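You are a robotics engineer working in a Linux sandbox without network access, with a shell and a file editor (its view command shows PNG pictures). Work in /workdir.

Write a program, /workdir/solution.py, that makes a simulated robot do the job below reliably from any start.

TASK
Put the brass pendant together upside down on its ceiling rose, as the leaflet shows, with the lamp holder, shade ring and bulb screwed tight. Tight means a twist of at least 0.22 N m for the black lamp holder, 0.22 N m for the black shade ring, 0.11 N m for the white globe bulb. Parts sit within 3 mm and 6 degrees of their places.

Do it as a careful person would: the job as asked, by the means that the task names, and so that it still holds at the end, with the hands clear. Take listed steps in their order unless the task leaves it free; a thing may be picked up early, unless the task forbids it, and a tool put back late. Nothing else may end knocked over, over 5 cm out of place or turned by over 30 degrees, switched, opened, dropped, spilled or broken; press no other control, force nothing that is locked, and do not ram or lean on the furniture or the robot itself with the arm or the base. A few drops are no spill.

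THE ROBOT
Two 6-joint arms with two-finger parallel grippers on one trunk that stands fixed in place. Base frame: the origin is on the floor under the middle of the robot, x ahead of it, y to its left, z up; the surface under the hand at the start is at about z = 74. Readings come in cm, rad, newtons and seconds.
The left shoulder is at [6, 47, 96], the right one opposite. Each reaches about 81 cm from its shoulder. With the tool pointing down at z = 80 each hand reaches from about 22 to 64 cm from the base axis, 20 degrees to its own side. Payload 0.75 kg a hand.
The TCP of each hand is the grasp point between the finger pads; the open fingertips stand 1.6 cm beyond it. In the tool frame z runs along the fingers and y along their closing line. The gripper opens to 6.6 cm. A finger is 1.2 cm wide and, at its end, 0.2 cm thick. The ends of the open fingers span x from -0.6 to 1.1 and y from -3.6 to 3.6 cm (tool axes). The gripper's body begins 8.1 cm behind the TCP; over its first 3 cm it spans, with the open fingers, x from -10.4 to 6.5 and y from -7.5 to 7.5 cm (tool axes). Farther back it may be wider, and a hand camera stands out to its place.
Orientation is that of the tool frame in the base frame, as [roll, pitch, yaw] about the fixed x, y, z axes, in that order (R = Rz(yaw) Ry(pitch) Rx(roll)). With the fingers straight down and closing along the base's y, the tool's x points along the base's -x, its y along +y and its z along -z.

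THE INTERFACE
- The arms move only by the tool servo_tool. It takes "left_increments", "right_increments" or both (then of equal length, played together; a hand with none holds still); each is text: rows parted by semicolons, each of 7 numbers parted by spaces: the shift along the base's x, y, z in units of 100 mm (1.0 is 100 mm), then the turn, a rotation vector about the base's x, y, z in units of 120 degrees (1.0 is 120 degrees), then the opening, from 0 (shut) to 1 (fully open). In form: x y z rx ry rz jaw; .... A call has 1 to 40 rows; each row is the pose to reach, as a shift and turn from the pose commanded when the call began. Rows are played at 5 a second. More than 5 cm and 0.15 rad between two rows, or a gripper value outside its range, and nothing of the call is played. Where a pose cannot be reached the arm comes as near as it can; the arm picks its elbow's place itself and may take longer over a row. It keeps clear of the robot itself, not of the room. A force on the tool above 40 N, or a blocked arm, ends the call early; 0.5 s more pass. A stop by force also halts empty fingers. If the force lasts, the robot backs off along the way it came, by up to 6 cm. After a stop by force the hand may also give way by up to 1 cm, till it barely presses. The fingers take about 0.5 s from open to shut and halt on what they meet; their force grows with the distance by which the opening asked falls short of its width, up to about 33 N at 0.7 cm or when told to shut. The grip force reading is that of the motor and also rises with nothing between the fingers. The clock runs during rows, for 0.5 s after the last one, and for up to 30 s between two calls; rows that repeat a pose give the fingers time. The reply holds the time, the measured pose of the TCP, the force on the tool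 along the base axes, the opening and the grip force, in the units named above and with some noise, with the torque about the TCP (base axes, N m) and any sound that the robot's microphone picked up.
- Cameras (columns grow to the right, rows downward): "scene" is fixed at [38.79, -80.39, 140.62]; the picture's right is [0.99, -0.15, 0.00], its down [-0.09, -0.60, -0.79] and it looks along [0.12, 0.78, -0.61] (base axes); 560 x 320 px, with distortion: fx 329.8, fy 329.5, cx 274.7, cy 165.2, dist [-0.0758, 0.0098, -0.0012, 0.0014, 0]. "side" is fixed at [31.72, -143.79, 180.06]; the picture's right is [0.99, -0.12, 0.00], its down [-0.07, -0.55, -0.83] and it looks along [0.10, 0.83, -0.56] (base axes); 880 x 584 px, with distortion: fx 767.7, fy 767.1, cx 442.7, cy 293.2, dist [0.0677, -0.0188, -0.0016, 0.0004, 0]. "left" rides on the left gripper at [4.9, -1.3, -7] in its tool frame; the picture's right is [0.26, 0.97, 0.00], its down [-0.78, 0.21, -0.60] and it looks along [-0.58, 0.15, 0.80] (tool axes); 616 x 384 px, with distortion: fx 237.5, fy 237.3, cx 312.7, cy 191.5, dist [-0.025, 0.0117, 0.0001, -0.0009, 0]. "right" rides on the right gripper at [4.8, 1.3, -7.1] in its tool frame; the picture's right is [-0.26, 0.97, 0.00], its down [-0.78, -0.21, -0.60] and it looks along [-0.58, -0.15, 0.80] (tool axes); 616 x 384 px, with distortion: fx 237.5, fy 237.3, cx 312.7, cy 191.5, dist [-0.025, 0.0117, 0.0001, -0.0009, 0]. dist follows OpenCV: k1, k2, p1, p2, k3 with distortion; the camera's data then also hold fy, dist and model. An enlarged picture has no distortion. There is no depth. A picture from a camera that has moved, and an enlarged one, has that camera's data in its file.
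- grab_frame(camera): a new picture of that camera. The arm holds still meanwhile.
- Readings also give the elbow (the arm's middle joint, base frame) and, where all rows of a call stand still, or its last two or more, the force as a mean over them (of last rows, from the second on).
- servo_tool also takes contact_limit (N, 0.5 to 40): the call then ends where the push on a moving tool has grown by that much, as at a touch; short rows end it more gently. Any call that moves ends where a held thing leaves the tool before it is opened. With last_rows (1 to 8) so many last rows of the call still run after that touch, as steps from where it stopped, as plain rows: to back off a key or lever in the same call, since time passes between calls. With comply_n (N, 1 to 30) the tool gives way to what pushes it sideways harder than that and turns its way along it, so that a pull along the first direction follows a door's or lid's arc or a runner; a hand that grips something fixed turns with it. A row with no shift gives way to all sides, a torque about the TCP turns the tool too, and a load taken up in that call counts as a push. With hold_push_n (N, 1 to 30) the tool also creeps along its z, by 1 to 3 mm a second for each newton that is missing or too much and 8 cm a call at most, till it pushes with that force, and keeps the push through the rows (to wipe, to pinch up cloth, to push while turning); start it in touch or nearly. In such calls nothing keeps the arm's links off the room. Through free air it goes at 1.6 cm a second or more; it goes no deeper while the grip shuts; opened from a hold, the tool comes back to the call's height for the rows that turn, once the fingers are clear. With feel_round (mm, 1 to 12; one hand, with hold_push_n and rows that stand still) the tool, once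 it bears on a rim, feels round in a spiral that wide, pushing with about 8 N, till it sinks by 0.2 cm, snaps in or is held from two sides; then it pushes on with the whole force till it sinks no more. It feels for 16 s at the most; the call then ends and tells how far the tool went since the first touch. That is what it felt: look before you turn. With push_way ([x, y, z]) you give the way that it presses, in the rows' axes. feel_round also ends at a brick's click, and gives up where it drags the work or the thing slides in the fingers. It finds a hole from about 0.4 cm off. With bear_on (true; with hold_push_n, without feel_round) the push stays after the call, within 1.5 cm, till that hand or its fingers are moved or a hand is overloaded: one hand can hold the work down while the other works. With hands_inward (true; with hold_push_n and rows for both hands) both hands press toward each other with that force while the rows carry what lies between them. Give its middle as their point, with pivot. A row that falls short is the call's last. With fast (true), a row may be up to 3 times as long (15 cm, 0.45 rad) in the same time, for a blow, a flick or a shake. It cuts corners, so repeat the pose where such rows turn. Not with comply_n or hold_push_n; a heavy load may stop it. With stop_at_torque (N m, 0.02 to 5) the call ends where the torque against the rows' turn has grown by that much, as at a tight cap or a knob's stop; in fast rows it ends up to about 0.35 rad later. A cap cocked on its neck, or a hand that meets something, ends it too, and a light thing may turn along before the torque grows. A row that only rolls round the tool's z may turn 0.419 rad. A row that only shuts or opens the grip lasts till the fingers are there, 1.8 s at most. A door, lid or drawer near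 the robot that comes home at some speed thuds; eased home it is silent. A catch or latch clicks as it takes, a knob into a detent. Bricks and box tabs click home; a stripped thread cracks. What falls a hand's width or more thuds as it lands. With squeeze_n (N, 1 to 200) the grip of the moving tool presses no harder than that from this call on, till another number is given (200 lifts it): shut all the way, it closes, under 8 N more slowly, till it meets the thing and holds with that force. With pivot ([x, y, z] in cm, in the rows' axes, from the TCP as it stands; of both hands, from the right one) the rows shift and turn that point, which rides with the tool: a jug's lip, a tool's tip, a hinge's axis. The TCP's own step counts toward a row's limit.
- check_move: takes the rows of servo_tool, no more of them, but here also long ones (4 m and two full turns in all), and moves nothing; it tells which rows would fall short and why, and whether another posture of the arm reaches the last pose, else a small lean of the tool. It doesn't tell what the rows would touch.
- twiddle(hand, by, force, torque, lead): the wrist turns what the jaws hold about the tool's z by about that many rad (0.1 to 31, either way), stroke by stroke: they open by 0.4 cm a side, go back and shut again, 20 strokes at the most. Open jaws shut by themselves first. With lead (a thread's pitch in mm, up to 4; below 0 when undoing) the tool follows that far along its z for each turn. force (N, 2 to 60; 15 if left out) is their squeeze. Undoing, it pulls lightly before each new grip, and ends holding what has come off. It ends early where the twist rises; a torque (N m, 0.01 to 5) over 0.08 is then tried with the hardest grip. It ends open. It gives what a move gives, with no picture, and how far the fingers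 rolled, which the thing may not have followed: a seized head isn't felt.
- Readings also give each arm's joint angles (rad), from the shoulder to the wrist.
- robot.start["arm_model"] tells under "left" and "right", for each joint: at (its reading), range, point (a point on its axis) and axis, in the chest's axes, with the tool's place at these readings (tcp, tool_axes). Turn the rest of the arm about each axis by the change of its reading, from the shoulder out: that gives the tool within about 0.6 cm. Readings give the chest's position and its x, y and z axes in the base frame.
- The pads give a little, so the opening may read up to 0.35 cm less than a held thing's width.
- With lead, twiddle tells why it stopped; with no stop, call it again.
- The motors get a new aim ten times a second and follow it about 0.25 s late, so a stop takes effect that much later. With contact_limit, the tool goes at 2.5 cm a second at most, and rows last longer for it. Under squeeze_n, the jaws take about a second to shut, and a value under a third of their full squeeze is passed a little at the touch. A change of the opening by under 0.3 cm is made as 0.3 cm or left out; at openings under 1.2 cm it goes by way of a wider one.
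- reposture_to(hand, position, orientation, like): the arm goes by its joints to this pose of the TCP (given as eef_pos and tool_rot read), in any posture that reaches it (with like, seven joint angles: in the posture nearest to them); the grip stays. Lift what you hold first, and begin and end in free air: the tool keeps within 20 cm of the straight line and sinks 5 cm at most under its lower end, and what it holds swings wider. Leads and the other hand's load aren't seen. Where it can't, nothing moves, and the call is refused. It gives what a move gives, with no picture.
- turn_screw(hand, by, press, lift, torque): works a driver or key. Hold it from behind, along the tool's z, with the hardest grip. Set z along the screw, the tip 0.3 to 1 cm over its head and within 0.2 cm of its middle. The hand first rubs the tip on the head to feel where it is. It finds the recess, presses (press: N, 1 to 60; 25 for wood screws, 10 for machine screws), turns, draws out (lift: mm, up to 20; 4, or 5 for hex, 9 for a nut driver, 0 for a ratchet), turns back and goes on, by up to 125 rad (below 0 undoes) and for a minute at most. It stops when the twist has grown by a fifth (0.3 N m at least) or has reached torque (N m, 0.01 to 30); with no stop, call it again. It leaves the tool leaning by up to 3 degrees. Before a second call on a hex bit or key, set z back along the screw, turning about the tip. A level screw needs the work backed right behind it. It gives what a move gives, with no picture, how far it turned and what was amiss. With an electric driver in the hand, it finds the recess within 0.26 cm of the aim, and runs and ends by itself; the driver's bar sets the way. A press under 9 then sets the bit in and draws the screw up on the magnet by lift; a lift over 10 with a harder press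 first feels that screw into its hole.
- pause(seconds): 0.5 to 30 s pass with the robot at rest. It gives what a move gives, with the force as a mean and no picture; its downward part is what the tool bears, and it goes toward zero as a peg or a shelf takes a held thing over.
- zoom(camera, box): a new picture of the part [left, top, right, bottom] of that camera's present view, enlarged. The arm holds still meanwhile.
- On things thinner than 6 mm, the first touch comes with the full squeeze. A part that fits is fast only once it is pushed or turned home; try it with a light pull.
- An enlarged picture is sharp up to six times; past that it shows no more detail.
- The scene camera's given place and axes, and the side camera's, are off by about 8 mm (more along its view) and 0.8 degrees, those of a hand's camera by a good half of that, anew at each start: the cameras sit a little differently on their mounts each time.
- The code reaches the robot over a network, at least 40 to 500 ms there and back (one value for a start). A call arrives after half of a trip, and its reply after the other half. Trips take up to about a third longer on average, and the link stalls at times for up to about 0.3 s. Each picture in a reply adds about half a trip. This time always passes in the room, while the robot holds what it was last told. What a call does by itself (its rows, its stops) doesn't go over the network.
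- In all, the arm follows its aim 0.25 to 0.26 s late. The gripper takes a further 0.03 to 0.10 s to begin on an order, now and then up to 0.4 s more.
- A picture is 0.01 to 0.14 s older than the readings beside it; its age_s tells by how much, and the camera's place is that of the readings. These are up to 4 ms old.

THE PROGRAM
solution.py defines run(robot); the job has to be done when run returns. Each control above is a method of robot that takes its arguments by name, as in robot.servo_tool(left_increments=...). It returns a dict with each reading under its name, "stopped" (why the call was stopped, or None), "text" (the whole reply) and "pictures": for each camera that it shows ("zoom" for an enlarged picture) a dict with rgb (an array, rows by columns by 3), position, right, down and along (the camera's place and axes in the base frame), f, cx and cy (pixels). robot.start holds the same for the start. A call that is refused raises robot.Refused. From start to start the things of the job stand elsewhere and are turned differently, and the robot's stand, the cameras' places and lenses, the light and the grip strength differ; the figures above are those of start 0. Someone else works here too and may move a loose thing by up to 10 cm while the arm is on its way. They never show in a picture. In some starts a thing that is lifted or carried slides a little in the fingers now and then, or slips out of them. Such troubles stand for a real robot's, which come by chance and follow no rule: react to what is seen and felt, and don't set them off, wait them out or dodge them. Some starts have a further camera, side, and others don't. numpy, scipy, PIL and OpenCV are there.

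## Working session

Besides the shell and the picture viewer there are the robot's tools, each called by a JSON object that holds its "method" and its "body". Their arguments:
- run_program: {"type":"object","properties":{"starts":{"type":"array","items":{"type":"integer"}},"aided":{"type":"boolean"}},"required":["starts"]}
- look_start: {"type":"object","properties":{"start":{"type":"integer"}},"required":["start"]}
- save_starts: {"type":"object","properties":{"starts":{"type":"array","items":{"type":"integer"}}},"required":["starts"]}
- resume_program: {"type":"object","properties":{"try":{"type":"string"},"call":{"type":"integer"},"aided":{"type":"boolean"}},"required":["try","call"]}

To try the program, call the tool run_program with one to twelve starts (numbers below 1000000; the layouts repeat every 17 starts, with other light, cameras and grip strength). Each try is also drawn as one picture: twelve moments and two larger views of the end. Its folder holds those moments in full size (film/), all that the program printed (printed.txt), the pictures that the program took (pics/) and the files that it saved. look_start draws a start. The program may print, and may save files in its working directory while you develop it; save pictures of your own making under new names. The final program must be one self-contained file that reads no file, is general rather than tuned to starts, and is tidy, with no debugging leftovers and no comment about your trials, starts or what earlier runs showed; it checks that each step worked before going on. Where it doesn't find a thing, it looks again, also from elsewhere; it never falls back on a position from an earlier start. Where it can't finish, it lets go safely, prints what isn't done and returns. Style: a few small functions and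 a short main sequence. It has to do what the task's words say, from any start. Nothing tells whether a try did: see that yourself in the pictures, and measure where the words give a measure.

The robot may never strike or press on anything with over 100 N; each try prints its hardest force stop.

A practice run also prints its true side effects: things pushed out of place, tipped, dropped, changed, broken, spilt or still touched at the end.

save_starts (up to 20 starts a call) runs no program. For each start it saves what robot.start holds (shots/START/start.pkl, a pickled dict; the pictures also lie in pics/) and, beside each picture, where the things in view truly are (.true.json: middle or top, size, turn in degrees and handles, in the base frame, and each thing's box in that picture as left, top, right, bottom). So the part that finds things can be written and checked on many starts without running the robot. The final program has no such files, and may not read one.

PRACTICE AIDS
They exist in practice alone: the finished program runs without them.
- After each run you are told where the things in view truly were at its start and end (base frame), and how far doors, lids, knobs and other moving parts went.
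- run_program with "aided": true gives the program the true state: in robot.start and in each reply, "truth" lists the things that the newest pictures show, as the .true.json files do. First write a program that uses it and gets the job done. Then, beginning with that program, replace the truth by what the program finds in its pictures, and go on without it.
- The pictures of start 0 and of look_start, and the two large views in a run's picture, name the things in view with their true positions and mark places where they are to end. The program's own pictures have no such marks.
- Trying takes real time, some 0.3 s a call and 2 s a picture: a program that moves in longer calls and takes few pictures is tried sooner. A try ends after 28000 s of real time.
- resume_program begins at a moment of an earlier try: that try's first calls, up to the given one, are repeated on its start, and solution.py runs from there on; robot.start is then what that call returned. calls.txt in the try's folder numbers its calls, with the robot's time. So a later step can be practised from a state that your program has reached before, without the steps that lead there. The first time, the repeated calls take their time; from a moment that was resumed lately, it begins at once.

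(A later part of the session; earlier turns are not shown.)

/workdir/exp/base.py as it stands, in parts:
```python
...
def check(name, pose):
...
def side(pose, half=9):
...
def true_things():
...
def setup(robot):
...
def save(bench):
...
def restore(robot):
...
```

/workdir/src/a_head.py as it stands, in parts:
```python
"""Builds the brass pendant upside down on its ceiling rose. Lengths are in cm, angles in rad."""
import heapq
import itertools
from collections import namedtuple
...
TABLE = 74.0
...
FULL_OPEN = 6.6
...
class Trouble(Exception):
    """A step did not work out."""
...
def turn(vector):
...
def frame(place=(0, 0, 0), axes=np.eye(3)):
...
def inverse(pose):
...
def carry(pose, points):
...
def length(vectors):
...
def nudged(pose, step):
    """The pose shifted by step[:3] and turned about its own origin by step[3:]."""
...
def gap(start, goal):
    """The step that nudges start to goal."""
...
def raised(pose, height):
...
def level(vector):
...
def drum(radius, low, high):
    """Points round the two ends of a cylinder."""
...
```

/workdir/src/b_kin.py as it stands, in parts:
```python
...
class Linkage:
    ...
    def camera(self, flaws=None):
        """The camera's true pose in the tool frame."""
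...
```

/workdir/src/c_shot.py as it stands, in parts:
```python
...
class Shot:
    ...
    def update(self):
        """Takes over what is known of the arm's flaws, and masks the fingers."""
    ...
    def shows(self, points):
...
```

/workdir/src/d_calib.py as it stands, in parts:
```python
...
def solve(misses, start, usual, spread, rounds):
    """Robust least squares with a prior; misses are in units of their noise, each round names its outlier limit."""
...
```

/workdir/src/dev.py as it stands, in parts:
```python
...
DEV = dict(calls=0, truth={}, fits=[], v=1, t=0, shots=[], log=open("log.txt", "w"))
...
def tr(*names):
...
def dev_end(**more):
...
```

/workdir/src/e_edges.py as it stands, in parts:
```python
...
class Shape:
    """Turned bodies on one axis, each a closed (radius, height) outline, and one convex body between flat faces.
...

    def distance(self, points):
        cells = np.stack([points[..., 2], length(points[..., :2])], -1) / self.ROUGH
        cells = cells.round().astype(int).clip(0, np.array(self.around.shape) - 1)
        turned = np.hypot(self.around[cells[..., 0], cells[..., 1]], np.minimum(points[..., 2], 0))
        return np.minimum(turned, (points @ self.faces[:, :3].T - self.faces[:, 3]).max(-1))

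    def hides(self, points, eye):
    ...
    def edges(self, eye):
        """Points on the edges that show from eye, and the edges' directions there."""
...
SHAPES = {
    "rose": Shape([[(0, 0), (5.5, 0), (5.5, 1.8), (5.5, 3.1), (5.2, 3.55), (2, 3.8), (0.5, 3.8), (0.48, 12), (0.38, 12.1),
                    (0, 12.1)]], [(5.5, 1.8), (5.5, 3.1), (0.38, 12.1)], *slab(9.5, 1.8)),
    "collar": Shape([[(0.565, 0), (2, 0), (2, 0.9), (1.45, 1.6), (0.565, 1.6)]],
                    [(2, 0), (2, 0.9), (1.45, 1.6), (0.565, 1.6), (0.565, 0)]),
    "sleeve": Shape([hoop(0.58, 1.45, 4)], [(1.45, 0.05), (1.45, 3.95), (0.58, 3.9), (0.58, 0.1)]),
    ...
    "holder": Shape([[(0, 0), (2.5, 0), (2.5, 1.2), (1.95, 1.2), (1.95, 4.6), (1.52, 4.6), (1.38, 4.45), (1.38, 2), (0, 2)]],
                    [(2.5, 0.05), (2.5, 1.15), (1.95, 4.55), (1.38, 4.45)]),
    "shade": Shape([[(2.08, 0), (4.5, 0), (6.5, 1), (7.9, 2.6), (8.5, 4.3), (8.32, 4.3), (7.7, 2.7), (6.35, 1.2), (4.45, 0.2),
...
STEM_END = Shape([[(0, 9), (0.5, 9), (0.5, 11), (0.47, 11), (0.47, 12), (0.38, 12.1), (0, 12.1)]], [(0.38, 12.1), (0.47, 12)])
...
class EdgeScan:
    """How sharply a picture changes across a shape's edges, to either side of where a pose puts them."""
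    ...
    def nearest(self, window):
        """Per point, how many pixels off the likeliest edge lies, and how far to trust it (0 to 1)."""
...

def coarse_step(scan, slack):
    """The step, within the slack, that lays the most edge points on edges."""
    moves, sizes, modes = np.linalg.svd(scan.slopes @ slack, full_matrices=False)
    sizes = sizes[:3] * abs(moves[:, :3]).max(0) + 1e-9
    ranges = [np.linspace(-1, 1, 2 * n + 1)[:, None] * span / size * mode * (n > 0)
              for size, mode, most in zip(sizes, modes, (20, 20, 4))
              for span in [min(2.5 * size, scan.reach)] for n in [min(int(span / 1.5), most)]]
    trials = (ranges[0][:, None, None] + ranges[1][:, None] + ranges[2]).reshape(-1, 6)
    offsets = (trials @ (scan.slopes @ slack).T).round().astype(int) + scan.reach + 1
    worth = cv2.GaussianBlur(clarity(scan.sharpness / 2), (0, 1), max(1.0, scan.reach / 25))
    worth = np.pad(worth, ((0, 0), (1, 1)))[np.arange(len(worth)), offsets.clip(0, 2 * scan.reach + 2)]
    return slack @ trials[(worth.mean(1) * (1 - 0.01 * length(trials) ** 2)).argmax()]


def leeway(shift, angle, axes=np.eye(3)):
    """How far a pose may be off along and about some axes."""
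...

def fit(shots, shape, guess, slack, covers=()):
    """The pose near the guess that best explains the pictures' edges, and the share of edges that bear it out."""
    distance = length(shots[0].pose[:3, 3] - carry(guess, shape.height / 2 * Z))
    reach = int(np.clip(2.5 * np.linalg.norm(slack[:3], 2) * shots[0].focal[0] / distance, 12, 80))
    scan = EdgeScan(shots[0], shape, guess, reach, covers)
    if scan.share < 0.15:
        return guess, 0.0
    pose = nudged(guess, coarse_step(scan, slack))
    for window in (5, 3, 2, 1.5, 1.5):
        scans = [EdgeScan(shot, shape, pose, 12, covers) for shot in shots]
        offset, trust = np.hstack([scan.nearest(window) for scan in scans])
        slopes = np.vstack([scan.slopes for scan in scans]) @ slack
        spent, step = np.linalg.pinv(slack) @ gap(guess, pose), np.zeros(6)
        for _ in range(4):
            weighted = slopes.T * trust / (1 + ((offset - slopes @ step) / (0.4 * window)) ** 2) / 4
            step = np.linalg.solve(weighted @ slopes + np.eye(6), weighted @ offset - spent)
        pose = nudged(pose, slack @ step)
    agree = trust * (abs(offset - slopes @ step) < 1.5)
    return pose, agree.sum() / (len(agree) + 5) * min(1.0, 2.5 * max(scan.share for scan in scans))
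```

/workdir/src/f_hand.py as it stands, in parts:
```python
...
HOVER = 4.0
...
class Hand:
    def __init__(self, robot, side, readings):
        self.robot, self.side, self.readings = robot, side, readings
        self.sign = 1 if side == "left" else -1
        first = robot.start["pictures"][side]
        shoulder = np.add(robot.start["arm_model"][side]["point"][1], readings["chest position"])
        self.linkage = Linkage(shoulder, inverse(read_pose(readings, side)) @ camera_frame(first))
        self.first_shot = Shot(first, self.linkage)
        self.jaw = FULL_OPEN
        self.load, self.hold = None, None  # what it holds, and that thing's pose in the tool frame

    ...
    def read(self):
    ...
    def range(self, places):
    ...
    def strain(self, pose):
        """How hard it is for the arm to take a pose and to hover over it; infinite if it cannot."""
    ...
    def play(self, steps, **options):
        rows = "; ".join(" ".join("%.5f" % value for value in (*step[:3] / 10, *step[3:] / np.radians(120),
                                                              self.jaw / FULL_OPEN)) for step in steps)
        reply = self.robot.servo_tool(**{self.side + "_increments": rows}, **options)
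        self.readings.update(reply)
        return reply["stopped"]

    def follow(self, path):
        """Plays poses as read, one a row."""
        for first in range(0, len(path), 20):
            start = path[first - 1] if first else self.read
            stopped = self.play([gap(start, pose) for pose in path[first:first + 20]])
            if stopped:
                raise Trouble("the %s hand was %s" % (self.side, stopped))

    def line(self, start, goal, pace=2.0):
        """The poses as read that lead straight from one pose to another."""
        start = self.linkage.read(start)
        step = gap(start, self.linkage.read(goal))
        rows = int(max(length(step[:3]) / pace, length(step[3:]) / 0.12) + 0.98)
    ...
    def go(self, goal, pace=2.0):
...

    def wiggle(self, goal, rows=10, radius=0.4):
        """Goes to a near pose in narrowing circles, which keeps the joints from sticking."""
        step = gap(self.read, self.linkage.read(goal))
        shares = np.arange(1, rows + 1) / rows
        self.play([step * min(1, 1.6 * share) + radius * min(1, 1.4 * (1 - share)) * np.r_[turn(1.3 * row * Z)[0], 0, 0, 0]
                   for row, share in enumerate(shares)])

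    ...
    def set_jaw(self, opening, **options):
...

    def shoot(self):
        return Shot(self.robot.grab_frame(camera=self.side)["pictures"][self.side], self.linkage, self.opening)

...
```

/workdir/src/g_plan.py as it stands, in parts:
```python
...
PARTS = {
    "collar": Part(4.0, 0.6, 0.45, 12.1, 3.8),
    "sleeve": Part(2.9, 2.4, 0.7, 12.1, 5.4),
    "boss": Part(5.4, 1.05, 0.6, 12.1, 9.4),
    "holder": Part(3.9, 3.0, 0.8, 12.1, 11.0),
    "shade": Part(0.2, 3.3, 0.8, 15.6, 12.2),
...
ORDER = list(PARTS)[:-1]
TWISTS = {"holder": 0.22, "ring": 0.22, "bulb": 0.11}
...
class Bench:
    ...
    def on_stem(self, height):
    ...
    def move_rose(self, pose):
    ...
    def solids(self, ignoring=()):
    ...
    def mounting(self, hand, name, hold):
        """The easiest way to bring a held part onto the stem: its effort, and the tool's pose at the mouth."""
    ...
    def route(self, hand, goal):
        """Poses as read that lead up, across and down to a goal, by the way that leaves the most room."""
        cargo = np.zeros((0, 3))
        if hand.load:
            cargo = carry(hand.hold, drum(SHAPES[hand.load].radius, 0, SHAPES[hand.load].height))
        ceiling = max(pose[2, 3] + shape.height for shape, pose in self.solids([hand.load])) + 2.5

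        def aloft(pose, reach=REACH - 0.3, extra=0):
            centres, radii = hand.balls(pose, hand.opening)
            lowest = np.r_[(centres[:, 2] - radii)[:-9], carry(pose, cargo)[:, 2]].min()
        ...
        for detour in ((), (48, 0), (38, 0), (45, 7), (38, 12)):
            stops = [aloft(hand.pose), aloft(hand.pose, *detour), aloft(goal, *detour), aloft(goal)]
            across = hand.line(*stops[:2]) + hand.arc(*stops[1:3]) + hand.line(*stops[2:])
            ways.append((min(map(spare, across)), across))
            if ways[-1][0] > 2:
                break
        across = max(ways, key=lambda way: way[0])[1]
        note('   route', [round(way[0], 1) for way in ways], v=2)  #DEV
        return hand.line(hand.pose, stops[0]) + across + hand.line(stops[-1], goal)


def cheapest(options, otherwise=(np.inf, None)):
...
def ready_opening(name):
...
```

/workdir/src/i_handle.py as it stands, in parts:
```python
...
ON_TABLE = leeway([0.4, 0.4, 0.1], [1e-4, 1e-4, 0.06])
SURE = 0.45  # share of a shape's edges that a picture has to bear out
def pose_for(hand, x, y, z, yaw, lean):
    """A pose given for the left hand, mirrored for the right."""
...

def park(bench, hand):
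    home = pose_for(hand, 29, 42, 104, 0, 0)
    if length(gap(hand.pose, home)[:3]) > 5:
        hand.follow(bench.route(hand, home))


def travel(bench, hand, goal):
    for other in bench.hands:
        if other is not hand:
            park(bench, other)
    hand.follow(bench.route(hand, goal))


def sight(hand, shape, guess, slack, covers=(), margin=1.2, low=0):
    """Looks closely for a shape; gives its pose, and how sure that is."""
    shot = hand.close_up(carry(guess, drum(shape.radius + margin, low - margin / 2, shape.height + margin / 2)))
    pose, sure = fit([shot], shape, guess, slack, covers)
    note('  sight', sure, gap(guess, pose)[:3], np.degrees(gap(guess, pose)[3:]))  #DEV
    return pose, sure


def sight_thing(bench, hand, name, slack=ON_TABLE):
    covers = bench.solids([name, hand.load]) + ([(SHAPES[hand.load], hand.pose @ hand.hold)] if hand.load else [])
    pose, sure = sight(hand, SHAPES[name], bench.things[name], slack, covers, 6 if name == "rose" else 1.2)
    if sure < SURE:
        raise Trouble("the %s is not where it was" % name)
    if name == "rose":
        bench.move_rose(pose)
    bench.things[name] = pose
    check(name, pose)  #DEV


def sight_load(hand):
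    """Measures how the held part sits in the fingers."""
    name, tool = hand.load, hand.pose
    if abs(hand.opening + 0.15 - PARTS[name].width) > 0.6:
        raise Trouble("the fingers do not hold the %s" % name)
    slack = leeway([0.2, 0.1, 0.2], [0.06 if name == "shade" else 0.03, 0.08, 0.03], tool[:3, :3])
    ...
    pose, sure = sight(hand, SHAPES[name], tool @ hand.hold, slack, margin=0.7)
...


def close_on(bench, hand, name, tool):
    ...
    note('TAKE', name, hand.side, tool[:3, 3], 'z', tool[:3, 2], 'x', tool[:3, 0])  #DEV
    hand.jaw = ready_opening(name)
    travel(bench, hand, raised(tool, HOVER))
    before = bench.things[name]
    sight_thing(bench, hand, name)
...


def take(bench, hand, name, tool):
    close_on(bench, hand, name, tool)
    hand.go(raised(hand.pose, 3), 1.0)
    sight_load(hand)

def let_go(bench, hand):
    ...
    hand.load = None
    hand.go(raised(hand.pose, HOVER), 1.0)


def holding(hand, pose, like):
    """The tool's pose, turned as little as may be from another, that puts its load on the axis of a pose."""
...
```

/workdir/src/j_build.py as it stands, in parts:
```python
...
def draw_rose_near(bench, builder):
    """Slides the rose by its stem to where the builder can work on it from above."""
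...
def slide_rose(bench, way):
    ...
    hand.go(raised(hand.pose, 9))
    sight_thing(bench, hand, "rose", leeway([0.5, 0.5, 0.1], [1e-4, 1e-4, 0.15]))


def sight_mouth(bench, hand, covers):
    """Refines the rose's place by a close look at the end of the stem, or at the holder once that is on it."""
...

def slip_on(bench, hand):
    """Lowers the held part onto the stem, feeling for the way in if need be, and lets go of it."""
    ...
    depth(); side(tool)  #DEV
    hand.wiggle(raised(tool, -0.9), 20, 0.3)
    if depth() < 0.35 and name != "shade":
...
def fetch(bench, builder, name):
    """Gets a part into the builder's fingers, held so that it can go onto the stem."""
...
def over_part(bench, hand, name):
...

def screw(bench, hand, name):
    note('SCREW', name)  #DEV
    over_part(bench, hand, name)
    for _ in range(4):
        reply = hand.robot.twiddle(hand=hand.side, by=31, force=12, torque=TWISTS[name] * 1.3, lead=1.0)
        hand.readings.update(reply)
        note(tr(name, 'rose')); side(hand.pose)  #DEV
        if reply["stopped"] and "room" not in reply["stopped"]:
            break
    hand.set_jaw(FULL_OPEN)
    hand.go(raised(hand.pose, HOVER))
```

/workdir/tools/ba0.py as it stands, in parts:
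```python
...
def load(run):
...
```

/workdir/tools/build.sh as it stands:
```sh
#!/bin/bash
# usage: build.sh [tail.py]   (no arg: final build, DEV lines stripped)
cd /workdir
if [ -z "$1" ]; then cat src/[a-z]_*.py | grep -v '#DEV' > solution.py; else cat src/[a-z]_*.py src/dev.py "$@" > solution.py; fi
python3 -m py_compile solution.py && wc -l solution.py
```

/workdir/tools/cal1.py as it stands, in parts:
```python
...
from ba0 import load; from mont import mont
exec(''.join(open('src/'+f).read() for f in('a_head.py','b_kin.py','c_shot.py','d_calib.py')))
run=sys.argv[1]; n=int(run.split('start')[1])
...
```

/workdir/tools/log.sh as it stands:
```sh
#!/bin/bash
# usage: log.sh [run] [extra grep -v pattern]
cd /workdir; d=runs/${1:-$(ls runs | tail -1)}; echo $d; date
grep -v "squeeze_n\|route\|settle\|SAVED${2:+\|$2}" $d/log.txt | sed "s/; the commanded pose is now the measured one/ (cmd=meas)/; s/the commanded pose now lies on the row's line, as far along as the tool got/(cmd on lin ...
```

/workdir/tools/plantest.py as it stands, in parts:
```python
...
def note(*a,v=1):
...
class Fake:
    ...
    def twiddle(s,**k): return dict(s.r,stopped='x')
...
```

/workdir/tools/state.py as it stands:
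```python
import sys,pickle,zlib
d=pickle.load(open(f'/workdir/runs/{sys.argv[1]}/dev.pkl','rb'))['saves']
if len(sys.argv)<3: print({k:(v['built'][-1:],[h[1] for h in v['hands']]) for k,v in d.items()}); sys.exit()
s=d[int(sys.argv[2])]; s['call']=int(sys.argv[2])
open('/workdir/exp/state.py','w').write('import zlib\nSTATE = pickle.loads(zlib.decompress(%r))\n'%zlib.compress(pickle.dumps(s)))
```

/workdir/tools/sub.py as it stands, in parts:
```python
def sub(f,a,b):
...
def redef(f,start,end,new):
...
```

```bash
cd /workdir; cat > exp/e6.py <<'E'
def run(robot):
    bench = restore(robot) if "STATE" in globals() else setup(robot); R = bench.hands[1]
    for attempt in range(3):
        try:
            save(bench)
            if not bench.built: draw_rose_near(bench, R)
            for n in ORDER:
                if n not in bench.built:
                    if R.load != n: save(bench); fetch(bench, R, n)
                    save(bench); slip_on(bench, R)
                if n in TWISTS and n == bench.built[-1]: save(bench); screw(bench, R, n)
            break
        except Exception as e:
            side(R.pose); R.shoot()
            import traceback; note(str(e) if isinstance(e, Trouble) else traceback.format_exc()[-700:], v=0)
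            if "left the tool" not in str(e): break
            for h in bench.hands:
                if h.load: bench.things[h.load] = true_things()[h.load]; h.load = None
    dev_end(**save(bench), saves=DEV["saves"])
E
tools/build.sh exp/state.py exp/base.py exp/e6.py
```

```text
1286 solution.py
```

{"method": "resume_program", "body": {"try": "011_start3", "call": 157, "aided": true}}

```text
start 3: the program ran to its end; ended at 330 s after 17 calls; force stops 0; side effects: pend holder is still touched; picture: runs/013_start3/film.png
truly, at the start (base frame, cm): pendant ceiling rose middle [48.2, -14.6, 80.0], turned -88.0 degrees; small brass collar middle [59.5, 7.6, 74.8], turned -21.0 degrees; walnut sleeve middle [33.6, 1.3, 76.0], turned -39.0 degrees; wide brass boss middle [31.8, 10.2, 74.8], turned -140.0 degrees; brass dome shade middle [64.6, -39.6, 76.1], turned -176.0 degrees; red heat washer middle [46.2, -37.1, 74.4], turned -111.0 degrees; black lamp holder middle [45.5, 5.5, 76.3], turned -125.0 degrees; black shade ring middle [33.5, -40.7, 74.6], turned 166.0 degrees; white globe bulb middle [45.7, 24.5, 76.0], turned 47.0 degrees; bulb block middle [52.0, 16.0, 75.0], turned -90.0 degrees
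truly, at the end (base frame, cm): pendant ceiling rose middle [46.7, -15.8, 80.0], turned -90.0 degrees; small brass collar middle [46.7, -15.8, 78.6], turned -143.0 degrees; walnut sleeve middle [46.7, -15.8, 81.4], turned -62.0 degrees; wide brass boss middle [46.6, -15.8, 84.2], turned -168.0 degrees; brass dome shade middle [64.6, -39.6, 76.1], turned -176.0 degrees; red heat washer middle [46.2, -37.1, 74.4], turned -111.0 degrees; black lamp holder middle [49.1, -14.2, 91.5], turned -133.0 degrees; black shade ring middle [33.5, -40.7, 74.6], turned 166.0 degrees; white globe bulb middle [45.7, 24.5, 76.0], turned 47.0 degrees; pendant leaflet middle [77.2, -4.1, 87.3], turned -92.0 degrees; bulb block middle [52.0, 16.0, 75.0], turned -90.0 degrees
[174 328s] the rose is not where it was
```

```bash
/workdir/tools/log.sh | head -150
```

```text
runs/013_start3
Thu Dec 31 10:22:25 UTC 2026
[159 0s] FETCH holder 2.453
[159 0s] TAKE holder right [45.43 5.45 77.81] z [ 0.26 0.27 -0.93] x [-0.65 -0.66 -0.37]
[161 313s] sight 0.79 [-0.02 0.04 -0.07] [-0. 0. 0.]
[161 313s] vs truth holder [-0.04 0.04 -0.1 ] tilt 0.0/0
[165 318s] lower [-0.03 -0.09 0.1 ] [-0.52 0.18 0.09]
[168 321s] sight 0.776 [-0.02 0.02 -0.01] [-0.63 0.73 -0.07]
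[168 321s] hold [ 1.47 -0. 3.26] [-23.57 0.07] 3.75
[168 321s] vs truth holder [-0.14 0.03 -0.1 ] tilt 2.4/1
[168 321s] MOUNT holder
[171 328s] sight 0.715 [-0.1 -0.08 -0.13] [-1.46 0.87 -0.02]
[171 328s] hold [ 1.64 -0.01 3.33] [-25.13 0.73] 3.75
[171 328s] vs truth holder [-0.12 0.04 0. ] tilt 1.4/1
[172 328s] sight 0.367 [ 0.03 -0.01 0.03] [ 0. -0. 1.04]
[174 328s] the rose is not where it was
```

```bash
cd /workdir; python3 tools/mont.py tmp/m.jpg 2 800 runs/013_start3/fit_0172* runs/011_start3/fit_0047* runs/011_start3/fit_0056* runs/011_start3/fit_0144*
```

```text
(no output)
```

View /workdir/tmp/m.jpg

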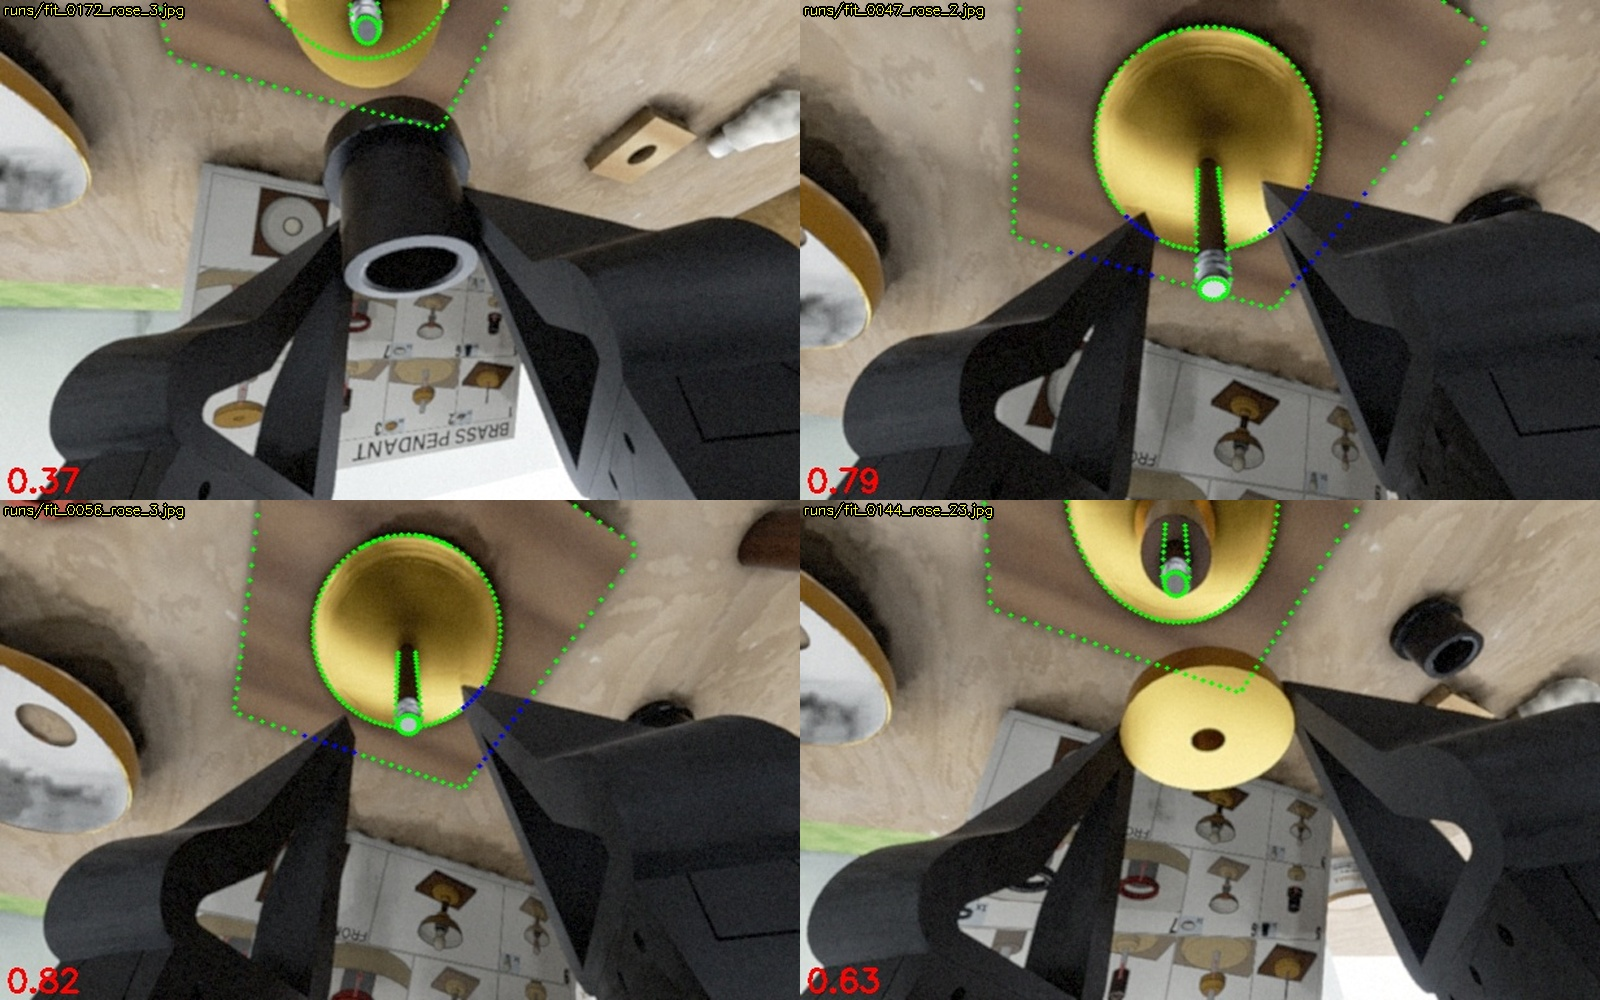

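```bash
cd /workdir; python3 - <<'E'
exec(open('tools/sub.py').read())
redef('e_edges.py','    def distance(','        cells = np.stack','''    def plus(self, other, height):
        return Shape(self.bodies + [body + (0, height) for body in other.bodies],
                     np.vstack([self.circles, other.circles + (0, height)]), self.lines, self.faces)

    def distance(self, points):
''')
redef('j_build.py','def sight_mouth(','def slip_on(','''def sight_stack(bench, hand, slack=ON_TABLE):
    """Looks where the rose stands with what is on it."""
    shape, guess = SHAPES["rose"], raised(bench.things["rose"], TABLE - bench.things["rose"][2, 3])
    for name in bench.built:
        shape = shape.plus(SHAPES[name], PARTS[name].seat)
    pose, sure = sight(hand, shape, guess, slack, in_sight(bench, hand, ["rose"] + bench.built), 5)
    if sure < SURE - 0.1:
        raise Trouble("the rose is not where it was")
    bench.move_rose(pose)
    check("rose", pose)  #DEV


def sight_mouth(bench, hand):
    """Refines the rose's place by a close look at the end of the stem, or at the holder once that is on it."""
    shape, pose, low = STEM_END, bench.things["rose"], 11
    if "holder" in bench.built:
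        shape, pose, low = SHAPES["holder"], bench.things["holder"], 3
    covers = in_sight(bench, hand, ["rose", "holder"])
    found, sure = sight(hand, shape, pose, leeway([0.12, 0.12, 0.05], 1e-4), covers, 1.6, low)
    if sure > 0.3:
        bench.move_rose(found @ inverse(pose) @ bench.things["rose"])
    check("rose", bench.things["rose"])  #DEV


def line_up(bench, hand):
    """Brings the held part over the stem, after a look past it; gives the tool's pose with the part at the mouth."""
    name = hand.load
    effort, tool = bench.mounting(hand, name, hand.hold)
    if effort == np.inf:
        raise Trouble("the %s cannot go onto the stem as it is held" % name)
    aside = (hand.hold[0, 3] - 3 * tool[2, 0] - 2.8) * level(tool[:3, 0]) / (1 - tool[2, 0] ** 2)
    if name == "shade":
        aside = 0.2 * level((tool @ hand.linkage.camera() - tool @ hand.hold)[:3, 3])
    travel(bench, hand, frame(aside + 3.5 * Z) @ tool)
    hand.go(frame(aside + 3 * Z) @ tool)
    sight_load(hand)
    if name != "shade":
        sight_stack(bench, hand)
    sight_mouth(bench, hand)
    return holding(hand, bench.on_stem(PARTS[name].mouth), tool)


''')
sub('j_build.py','sight_thing(bench, hand, "rose", leeway([0.5','sight_stack(bench, hand, leeway([0.5')
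redef('i_handle.py','def sight_thing(','def sight_load(','''def in_sight(bench, hand, ignoring):
    """The solids that may hide something from a hand's camera."""
    return bench.solids(ignoring + [hand.load]) + ([(SHAPES[hand.load], hand.pose @ hand.hold)] if hand.load else [])


def sight_thing(bench, hand, name, slack=ON_TABLE):
    if name == "rose":
        return sight_stack(bench, hand)
    pose, sure = sight(hand, SHAPES[name], bench.things[name], slack, in_sight(bench, hand, [name]))
    if sure < SURE:
        raise Trouble("the %s is not where it should be" % name)
    bench.things[name] = pose
    check(name, pose)  #DEV


''')
E
tools/build.sh exp/state.py exp/base.py exp/e6.py
```

```text
1307 solution.py
```

{"method": "resume_program", "body": {"try": "011_start3", "call": 157, "aided": true}}

```text
start 3: the program ran to its end; ended at 626 s after 48 calls; force stops 0; side effects: none; picture: runs/014_start3/film.png
truly, at the start (base frame, cm): pendant ceiling rose middle [48.2, -14.6, 80.0], turned -88.0 degrees; small brass collar middle [59.5, 7.6, 74.8], turned -21.0 degrees; walnut sleeve middle [33.6, 1.3, 76.0], turned -39.0 degrees; wide brass boss middle [31.8, 10.2, 74.8], turned -140.0 degrees; brass dome shade middle [64.6, -39.6, 76.1], turned -176.0 degrees; red heat washer middle [46.2, -37.1, 74.4], turned -111.0 degrees; black lamp holder middle [45.5, 5.5, 76.3], turned -125.0 degrees; black shade ring middle [33.5, -40.7, 74.6], turned 166.0 degrees; white globe bulb middle [45.7, 24.5, 76.0], turned 47.0 degrees; bulb block middle [52.0, 16.0, 75.0], turned -90.0 degrees
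truly, at the end (base frame, cm): pendant ceiling rose middle [58.3, -30.8, 82.7], turned -20.0 degrees; small brass collar middle [58.6, -31.1, 81.3], turned -75.0 degrees; walnut sleeve middle [58.2, -30.6, 84.0], turned 7.0 degrees; wide brass boss middle [57.7, -30.1, 86.7], turned -100.0 degrees; brass dome shade middle [64.8, -40.5, 77.2], turned -180.0 degrees; red heat washer middle [46.1, -37.1, 74.4], turned -111.0 degrees; black lamp holder middle [57.3, -29.5, 89.7], turned -68.0 degrees; black shade ring middle [33.5, -40.7, 74.6], turned 166.0 degrees; white globe bulb middle [45.7, 24.5, 76.0], turned 47.0 degrees; pendant leaflet middle [77.2, -4.0, 87.3], turned -92.0 degrees; bulb block middle [52.0, 16.0, 75.0], turned -90.0 degrees
[201 621s] the right hand was stopped in row 16 (right hand): the held thing left the tool; the commanded pose is now the measured one
[205 624s] the holder is not where it should be
```

```bash
/workdir/tools/log.sh | head -150
```

```text
runs/014_start3
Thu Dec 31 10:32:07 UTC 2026
[159 0s] FETCH holder 2.453
[159 0s] TAKE holder right [45.43 5.45 77.81] z [ 0.26 0.27 -0.93] x [-0.65 -0.66 -0.37]
[161 313s] sight 0.803 [ 0.01 0.04 -0.07] [-0. -0. 0.]
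[161 313s] vs truth holder [-0.01 0.04 -0.1 ] tilt 0.0/0
[164 318s] lower [-0. 0.08 0.03] [ 0.26 -0.25 0.1 ]
[167 320s] sight 0.762 [ 0.04 -0.02 0.06] [-0.51 0.4 0.07]
[167 320s] hold [1.4 0.01 3.5 ] [-22.68 -0.01] 3.78
[167 320s] vs truth holder [-0.12 0.06 -0.06] tilt 2.8/2
[167 320s] MOUNT holder
[170 326s] sight 0.558 [-0.15 -0.13 -0.22] [ 0.23 -0.69 0.02]
[170 326s] hold [ 1.67 -0.02 3.63] [-21.99 0.21] 3.75
[170 326s] vs truth holder [-0.26 -0.03 0.21] tilt 1.0/0
[171 326s] sight 0.767 [0.02 0. 0.02] [-0. -0. -2.36]
[171 326s] vs truth rose [-0.21 -0. 0.07] tilt 0.0/0
[172 326s] sight 0.0 [0. 0. 0.] [0. 0. 0.]
[172 326s] vs truth rose [-0.21 -0. 0.07] tilt 0.0/0
[177 339s] depth [ 0.02 -0.07 0.64] [1.4, 1.8, -1.9] holder [46.8, -15.8, 88.8] yaw -132.0 tilt 1 | rose [46.7, -15.8, 80.0] yaw -90.0 tilt 0
[179 344s] depth [0.23 0.3 0.22] [0.2, 0.0, 4.2] holder [46.9, -15.5, 88.4] yaw -132.0 tilt 0 | rose [46.7, -15.8, 80.0] yaw -90.0 tilt 0
[180 355s] > right {'hold_push_n': 5, 'feel_round': 4, } STOP:row 3 (right hand): it sank and bears again, or is held from two sides (cmd=meas) ['the right tool went since the first touch: [-0.35, -0.4, -0.72]'] [46.74, -16.1, 89.87] F [-3.0, -1.8, 2.6] M [0.25, -0.17, 0.01] open 3.75 32.2
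[181 355s] depth [ 0.01 0. -0.51] [-3.0, -1.8, 2.6] holder [46.7, -15.8, 87.7] yaw -133.0 tilt 0 | rose [46.7, -15.8, 80.0] yaw -90.0 tilt 0
[181 355s] depth [ 0.01 0. -0.51] [-3.0, -1.8, 2.6] holder [46.7, -15.8, 87.7] yaw -133.0 tilt 0 | rose [46.7, -15.8, 80.0] yaw -90.0 tilt 0
[185 359s] sight 0.827 [0.04 0.04 0.05] [-0.45 0.78 0. ]
[185 359s] vs truth holder [-0.13 0.06 -0.03] tilt 0.9/0
[185 359s] SCREW holder
[187 362s] sight 0.773 [ 0.01 -0.03 -0.08] [ 0.12 -0.39 0. ]
[187 362s] vs truth holder [-0.14 0.02 -0.11] tilt 0.5/0
[190 366s] lower [-0.05 0.06 -0.02] [ 0.12 -0.06 0.13]
[191 442s] > twiddle right {'hand': 'right', 'by': 31, 'force': 12, 'torque': 0.28600000000000003, 'lead': 1.0} ['fingers rolled: 7.4', 'strokes: 5'] [46.54, -15.58, 89.27] F [1.1, 1.5, 1.3] M [-0.06, 0.22, -0.02] open 6.6 0.0
[191 442s] holder [46.7, -15.8, 87.6] yaw 164.0 tilt 0 | rose [46.7, -15.8, 80.0] yaw -90.0 tilt 0
[193 506s] > twiddle right {'hand': 'right', 'by': 31, 'force': 12, 'torque': 0.28600000000000003, 'lead': 1.0} ['fingers rolled: 9.425', 'strokes: 4'] [46.44, -15.93, 88.93] F [1.1, 0.4, -0.5] M [0.1, -0.06, -0.01] open 6.6 0.1
[193 506s] holder [46.6, -15.8, 87.4] yaw -16.0 tilt 0 | rose [46.6, -15.8, 80.0] yaw -90.0 tilt 0
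[195 614s] > twiddle right {'hand': 'right', 'by': 31, 'force': 12, 'torque': 0.28600000000000003, 'lead': 1.0} STOP:the twist at the wrist rose to the torque asked for ['fingers rolled: 7.784', 'strokes: 6'] [46.64, -15.43, 87.96] F [-4.1, -3.5, -0.3] M [0.08, -0.22, 0.03] open 6.57 0.1
[195 614s] holder [46.9, -15.5, 87.3] yaw -137.0 tilt 0 | rose [46.9, -15.5, 80.0] yaw -91.0 tilt 0
[198 616s] FETCH shade 1.181
[198 616s] TAKE shade right [ 59.16 -33.1 78.02] z [ 0.21 -0.25 -0.95] x [-0.77 -0.64 -0. ]
[199 621s] > right {} STOP:row 16 (right hand): the held thing left the tool (cmd=meas) [59.43, -33.02, 95.76] F [0.9, -0.1, 0.5] M [0.04, 0.06, -0.02] open 3.3 0.1
[201 621s] the right hand was row 16 (right hand): the held thing left the tool (cmd=meas)
[201 621s] SCREW holder
[203 624s] sight 0.083 [ 0.13 -0.12 0.16] [ 0.44 0.36 -0. ]
[205 624s] the holder is not where it should be
```

```bash
cd /workdir
python3 tools/mont.py tmp/m.jpg 3 560 runs/014_start3/fit_016[7]* runs/014_start3/fit_017[012]* runs/013_start3/fit_0171* runs/014_start3/side_0196*; python3 tools/state.py 014_start3; grep settle runs/014_start3/log.txt
```

```text
{159: (['boss'], [None, None]), 167: (['boss'], [None, 'holder']), 185: (['holder'], [None, None]), 198: (['holder'], [None, None]), 201: (['holder'], [None, None]), 205: (['holder'], [None, None])}
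[173 328s]    settle [ 0.03 -0.01 -1.96] [-0.56  1.09  0.09]
[174 331s]    settle [ 0.1  -0.19  0.16] [ 0.02 -0.07 -0.19]
[175 334s]    settle [-0.01  0.05  0.31] [ 0.24 -0.28 -0.1 ]
[176 336s]    settle [0.11 0.1  0.49] [ 0.15 -0.34 -0.  ]
[190 366s]    settle [-0.05  0.06 -0.02] [ 0.12 -0.06  0.13]
```

View /workdir/tmp/m.jpg

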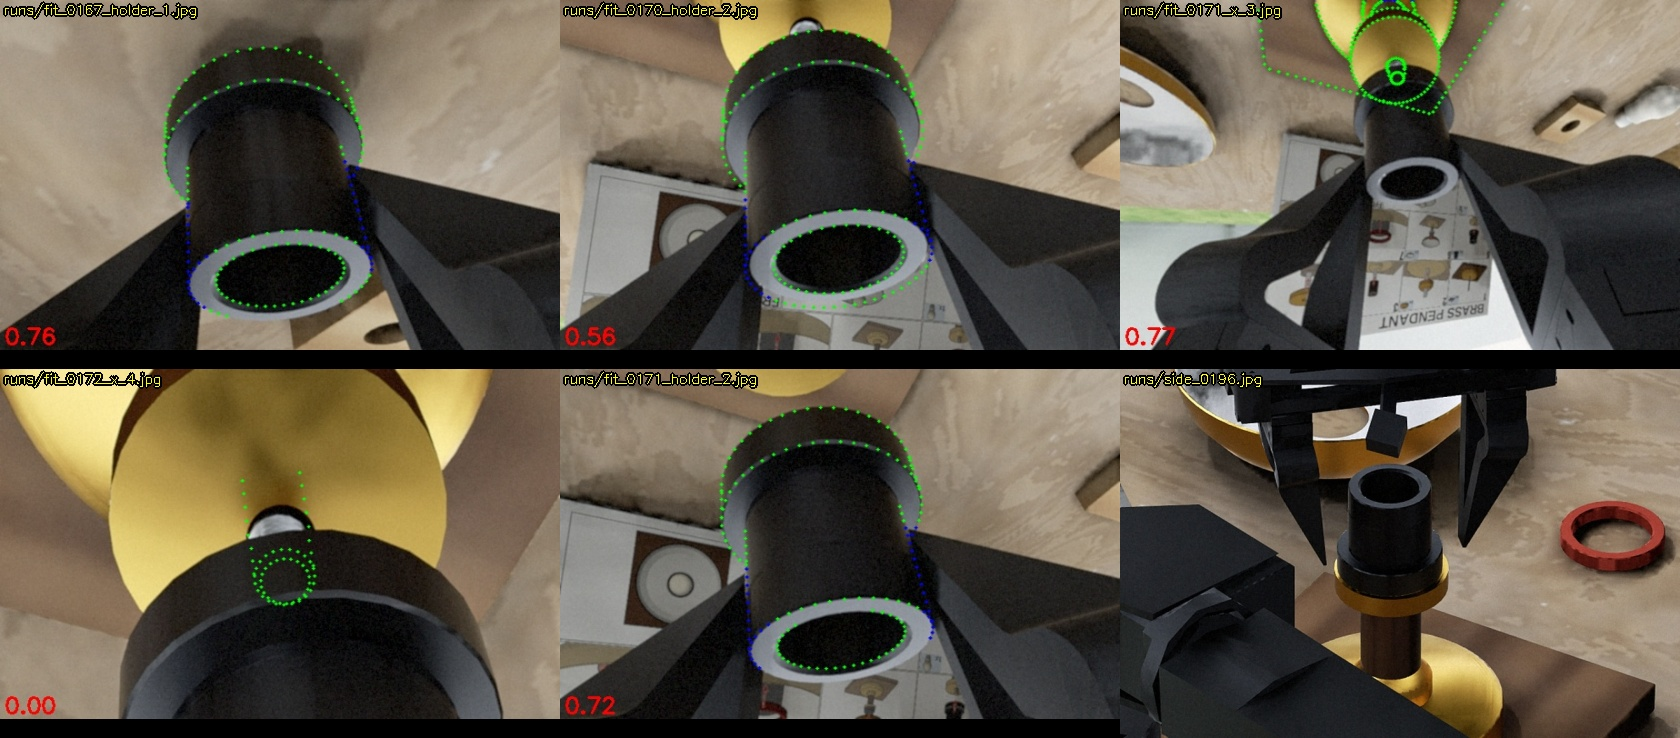

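```bash
cd /workdir; python3 - <<'E'
exec(open('tools/sub.py').read())
redef('e_edges.py','def fit(',None,'''def refine(shots, shape, pose, guess, slack, covers):
    for window in (5, 3, 2, 1.5, 1.5):
        scans = [EdgeScan(shot, shape, pose, 12, covers) for shot in shots]
        offset, trust = np.hstack([scan.nearest(window) for scan in scans])
        slopes = np.vstack([scan.slopes for scan in scans]) @ slack
        spent, step = np.linalg.pinv(slack) @ gap(guess, pose), np.zeros(6)
        for _ in range(4):
            weighted = slopes.T * trust / (1 + ((offset - slopes @ step) / (0.4 * window)) ** 2) / 4
            step = np.linalg.solve(weighted @ slopes + np.eye(6), weighted @ offset - spent)
        pose = nudged(pose, slack @ step)
    agree = trust / (1 + ((offset - slopes @ step) / 1.6) ** 4)
    return pose, agree.sum() / (len(agree) + 5) * min(1.0, 3 * max(scan.share for scan in scans))


def fit(shots, shape, guess, slack, covers=()):
    """The pose near the guess that best explains the pictures' edges, and the share of edges that bear it out."""
    distance = length(shots[0].pose[:3, 3] - carry(guess, shape.height / 2 * Z))
    reach = int(np.clip(2.5 * np.linalg.norm(slack[:3], 2) * shots[0].focal[0] / distance, 12, 80))
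    scan = EdgeScan(shots[0], shape, guess, reach, covers)
    if scan.share < 0.12:
        return guess, 0.0
    starts = [guess] + [nudged(guess, step) for step in coarse_steps(scan, slack)]
    return max((refine(shots, shape, start, guess, slack, covers) for start in starts), key=lambda found: found[1])


''')
sub('e_edges.py','''def coarse_step(scan, slack):
    """The step, within the slack, that lays the most edge points on edges."""''','''def coarse_steps(scan, slack):
    """Yields the two distinct steps, within the slack, that lay the most edge points on edges."""''')
sub('e_edges.py','''    return slack @ trials[(worth.mean(1) * (1 - 0.01 * length(trials) ** 2)).argmax()]
''','''    worth = worth.mean(1) * (1 - 0.01 * length(trials) ** 2)
    for _ in range(2):
        best = worth.argmax()
        yield slack @ trials[best]
        worth[abs(offsets - offsets[best]).max(1) < 6] = 0
''')
sub('e_edges.py','(1.95, 4.55), (1.38, 4.45)]','(1.95, 4.55), (1.52, 4.6), (1.38, 4.45)]')
sub('f_hand.py','''    def shoot(self):''','''    def sees(self, points):
        """Which of some points in the tool frame the camera sees past the fingers and the load."""
        view = copy.copy(self.first_shot)
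        view.opening, view.clear = self.opening, view.clear.copy()
        view.update()
        hidden = SHAPES[self.load].hides(carry(inverse(self.hold), points), (inverse(self.hold) @ self.linkage.camera())[:3, 3])
        return view.shows(carry(view.tool, points)) & ~hidden

    def shoot(self):''')
sub('a_head.py','import heapq\n','import copy\nimport heapq\n')
redef('j_build.py','    aside = (hand.hold[0, 3]','    sight_load(hand)\n    if name','''    mouth = carry(bench.on_stem(PARTS[name].mouth), drum(2.2 if "holder" in bench.built else 1.0, -0.6, 0.6))
    lookouts = [frame(shift) @ tool for shift in itertools.product(range(-7, 8), range(-7, 8), (2.5, 4))]
    seen = hand.sees(np.vstack([carry(inverse(pose), mouth) for pose in lookouts])).reshape(len(lookouts), -1).mean(1)
    lookout = cheapest((length(gap(tool, pose)) + hand.strain(raised(pose, -HOVER)) - 30 * share, pose)
                       for pose, share in zip(lookouts, seen))[1]
    note('  lookout', gap(tool, lookout)[:3], seen.max())  #DEV
    travel(bench, hand, raised(lookout, 1))
    hand.go(lookout)
''')
sub('f_hand.py','''        self.readings.update(reply)
        return reply["stopped"]
''','''        self.readings.update(reply)
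        self.aim = turn(steps[-1][3:]) @ self.aim
        return reply["stopped"]

    def anchor(self):
        """Commands the present pose anew, so that the commanded direction of the tool is known."""
        place, angles, joints = (self.readings[self.side + key] for key in ("_eef_pos", "_tool_rot", "_joint angles"))
        self.aim = self.read[:3, 2]
        self.readings.update(self.robot.reposture_to(hand=self.side, position=place, orientation=angles, like=joints))

    def roll(self, angle, pace, **options):
        """Turns the wrist's last joint alone; a positive angle screws in."""
        rows = int(abs(angle) / pace) + 1
        return self.play([np.r_[0, 0, 0, self.aim * angle * (row + 1) / rows] for row in range(rows)], **options)
''')
sub('f_hand.py','        self.jaw = FULL_OPEN\n','        self.jaw, self.aim = FULL_OPEN, -Z  # the commanded opening, and direction of the tool\n')
sub('f_hand.py','''    def wiggle(''','''    def rise(self, height=HOVER):
        goal = raised(self.pose, height)
        for _ in range(2):
            if self.pose[2, 3] < goal[2, 3] - 1:
                self.go(goal, 1.0)

    def wiggle(''')
sub('i_handle.py','''    hand.jaw = ready_opening(name)
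    travel(bench, hand, raised(tool, HOVER))
''','''    travel(bench, hand, raised(tool, HOVER), ready_opening(name))
''')
sub('j_build.py','''    hand.jaw = ready_opening(name)
    travel(bench, hand, raised(tool, 3))
''','''    travel(bench, hand, raised(tool, 3), ready_opening(name))
    hand.anchor()
''')
redef('i_handle.py','def park(','def sight(','''def park(bench, hand):
    home = pose_for(hand, 29, 42, 104, 0, 0)
    if length(gap(hand.pose, home)[:3]) > 5:
        across, down = bench.route(hand, home)
        hand.follow(across + down)


def travel(bench, hand, goal, opening=None):
    """Takes a hand to a pose, with the other out of the way; it sets its opening once it is over the goal."""
    for other in bench.hands:
        if other is not hand:
            park(bench, other)
    across, _ = bench.route(hand, goal)
    hand.follow(across)
    hand.jaw = opening or hand.jaw
    hand.follow(hand.line(hand.pose, goal) + [hand.linkage.read(goal)])


''')
sub('g_plan.py','return hand.line(hand.pose, stops[0]) + across + hand.line(stops[-1], goal)','return hand.line(hand.pose, stops[0]) + across, hand.line(stops[-1], goal)')
sub('g_plan.py','"""Poses as read that lead up, across and down to a goal, by','"""Poses as read that lead up and across, and those that lead down to a goal, by')
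sub('i_handle.py','    hand.go(raised(hand.pose, 3), 1.0)\n','    hand.rise(3)\n')
sub('i_handle.py','    hand.go(raised(hand.pose, HOVER), 1.0)\n','    hand.rise()\n')
sub('j_build.py','hand.wiggle(raised(tool, -0.9), 20, 0.3)','hand.wiggle(raised(tool, -0.9), 20, 0.13)')
redef('j_build.py','def screw(',None,'''def screw(bench, hand, name):
    note('SCREW', name)  #DEV
    over_part(bench, hand, name)
    spot = hand.pose[:3, 3]
    def tell(tag): note(tag, hand.pose[:3, 3] - spot, np.degrees(hand.pose[:2, 2]), hand.readings[hand.side + '_joint angles'][-1], hand.readings[hand.side + '_ft_force'], hand.readings[hand.side + '_moment'][2], hand.opening, tr(name, 'rose'))  #DEV
    for _ in range(10):
        hand.set_jaw(FULL_OPEN)
        hand.roll(-2.5 - hand.linkage.joints(hand.read)[5], 0.4); tell('back')
        hand.set_jaw(0, squeeze_n=8)
        stopped = hand.roll(5, 0.25, stop_at_torque=TWISTS[name] / 2); tell('forth')
        if stopped:
            break
    hand.set_jaw(FULL_OPEN)
    hand.roll(-1.5 - hand.linkage.joints(hand.read)[5], 0.14); tell('back'); save(bench)
    hand.set_jaw(0, squeeze_n=25)
    for _ in range(40):
        hand.roll(0.04, 0.03); tell('t')
        if hand.readings[hand.side + '_moment'][2] > TWISTS[name] * 1.5 + 0.08: break
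    side(hand.pose)
    hand.set_jaw(FULL_OPEN); tell('open')
    hand.rise()


''')
E
sed -n '183,187p' runs/014_start3/calls.txt; wc -l runs/014_start3/calls.txt; head -3 runs/014_start3/calls.txt; python3 tools/state.py 014_start3 185; tools/build.sh exp/state.py exp/base.py exp/e6.py
```

```text
183 358.7 s servo_tool
184 358.9 s zoom
185 359.2 s zoom
186 361.5 s servo_tool
187 361.7 s zoom
205 runs/014_start3/calls.txt
1 2.1 s servo_tool
2 3.6 s servo_tool
3 3.8 s grab_frame
1359 solution.py
```

{"method": "resume_program", "body": {"try": "014_start3", "call": 185, "aided": true}}

```text
start 3: the program ran to its end; ended at 743 s after 180 calls; force stops 0; side effects: none; picture: runs/015_start3/film.png
truly, at the start (base frame, cm): pendant ceiling rose middle [48.2, -14.6, 80.0], turned -88.0 degrees; small brass collar middle [59.5, 7.6, 74.8], turned -21.0 degrees; walnut sleeve middle [33.6, 1.3, 76.0], turned -39.0 degrees; wide brass boss middle [31.8, 10.2, 74.8], turned -140.0 degrees; brass dome shade middle [64.6, -39.6, 76.1], turned -176.0 degrees; red heat washer middle [46.2, -37.1, 74.4], turned -111.0 degrees; black lamp holder middle [45.5, 5.5, 76.3], turned -125.0 degrees; black shade ring middle [33.5, -40.7, 74.6], turned 166.0 degrees; white globe bulb middle [45.7, 24.5, 76.0], turned 47.0 degrees; bulb block middle [52.0, 16.0, 75.0], turned -90.0 degrees
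truly, at the end (base frame, cm): pendant ceiling rose middle [46.2, -16.0, 80.0], turned -90.0 degrees; small brass collar middle [46.2, -16.1, 78.6], turned -143.0 degrees; walnut sleeve middle [46.2, -16.0, 81.4], turned -63.0 degrees; wide brass boss middle [46.2, -16.0, 84.2], turned -169.0 degrees; brass dome shade middle [46.3, -15.9, 88.3], turned -162.0 degrees; red heat washer middle [46.3, -16.1, 86.9], turned 0.0 degrees; black lamp holder middle [46.2, -16.0, 87.3], turned -151.0 degrees; black shade ring middle [46.2, -16.0, 87.9], turned 141.0 degrees; white globe bulb middle [45.7, 24.5, 76.0], turned 47.0 degrees; bulb block middle [52.0, 16.0, 75.0], turned -90.0 degrees; pendant leaflet middle [77.2, -4.1, 87.3], turned -92.0 degrees; beeswax tub middle [88.0, 37.0, 77.7], turned -76.0 degrees
[365 742s] the bulb is not where it should be
```

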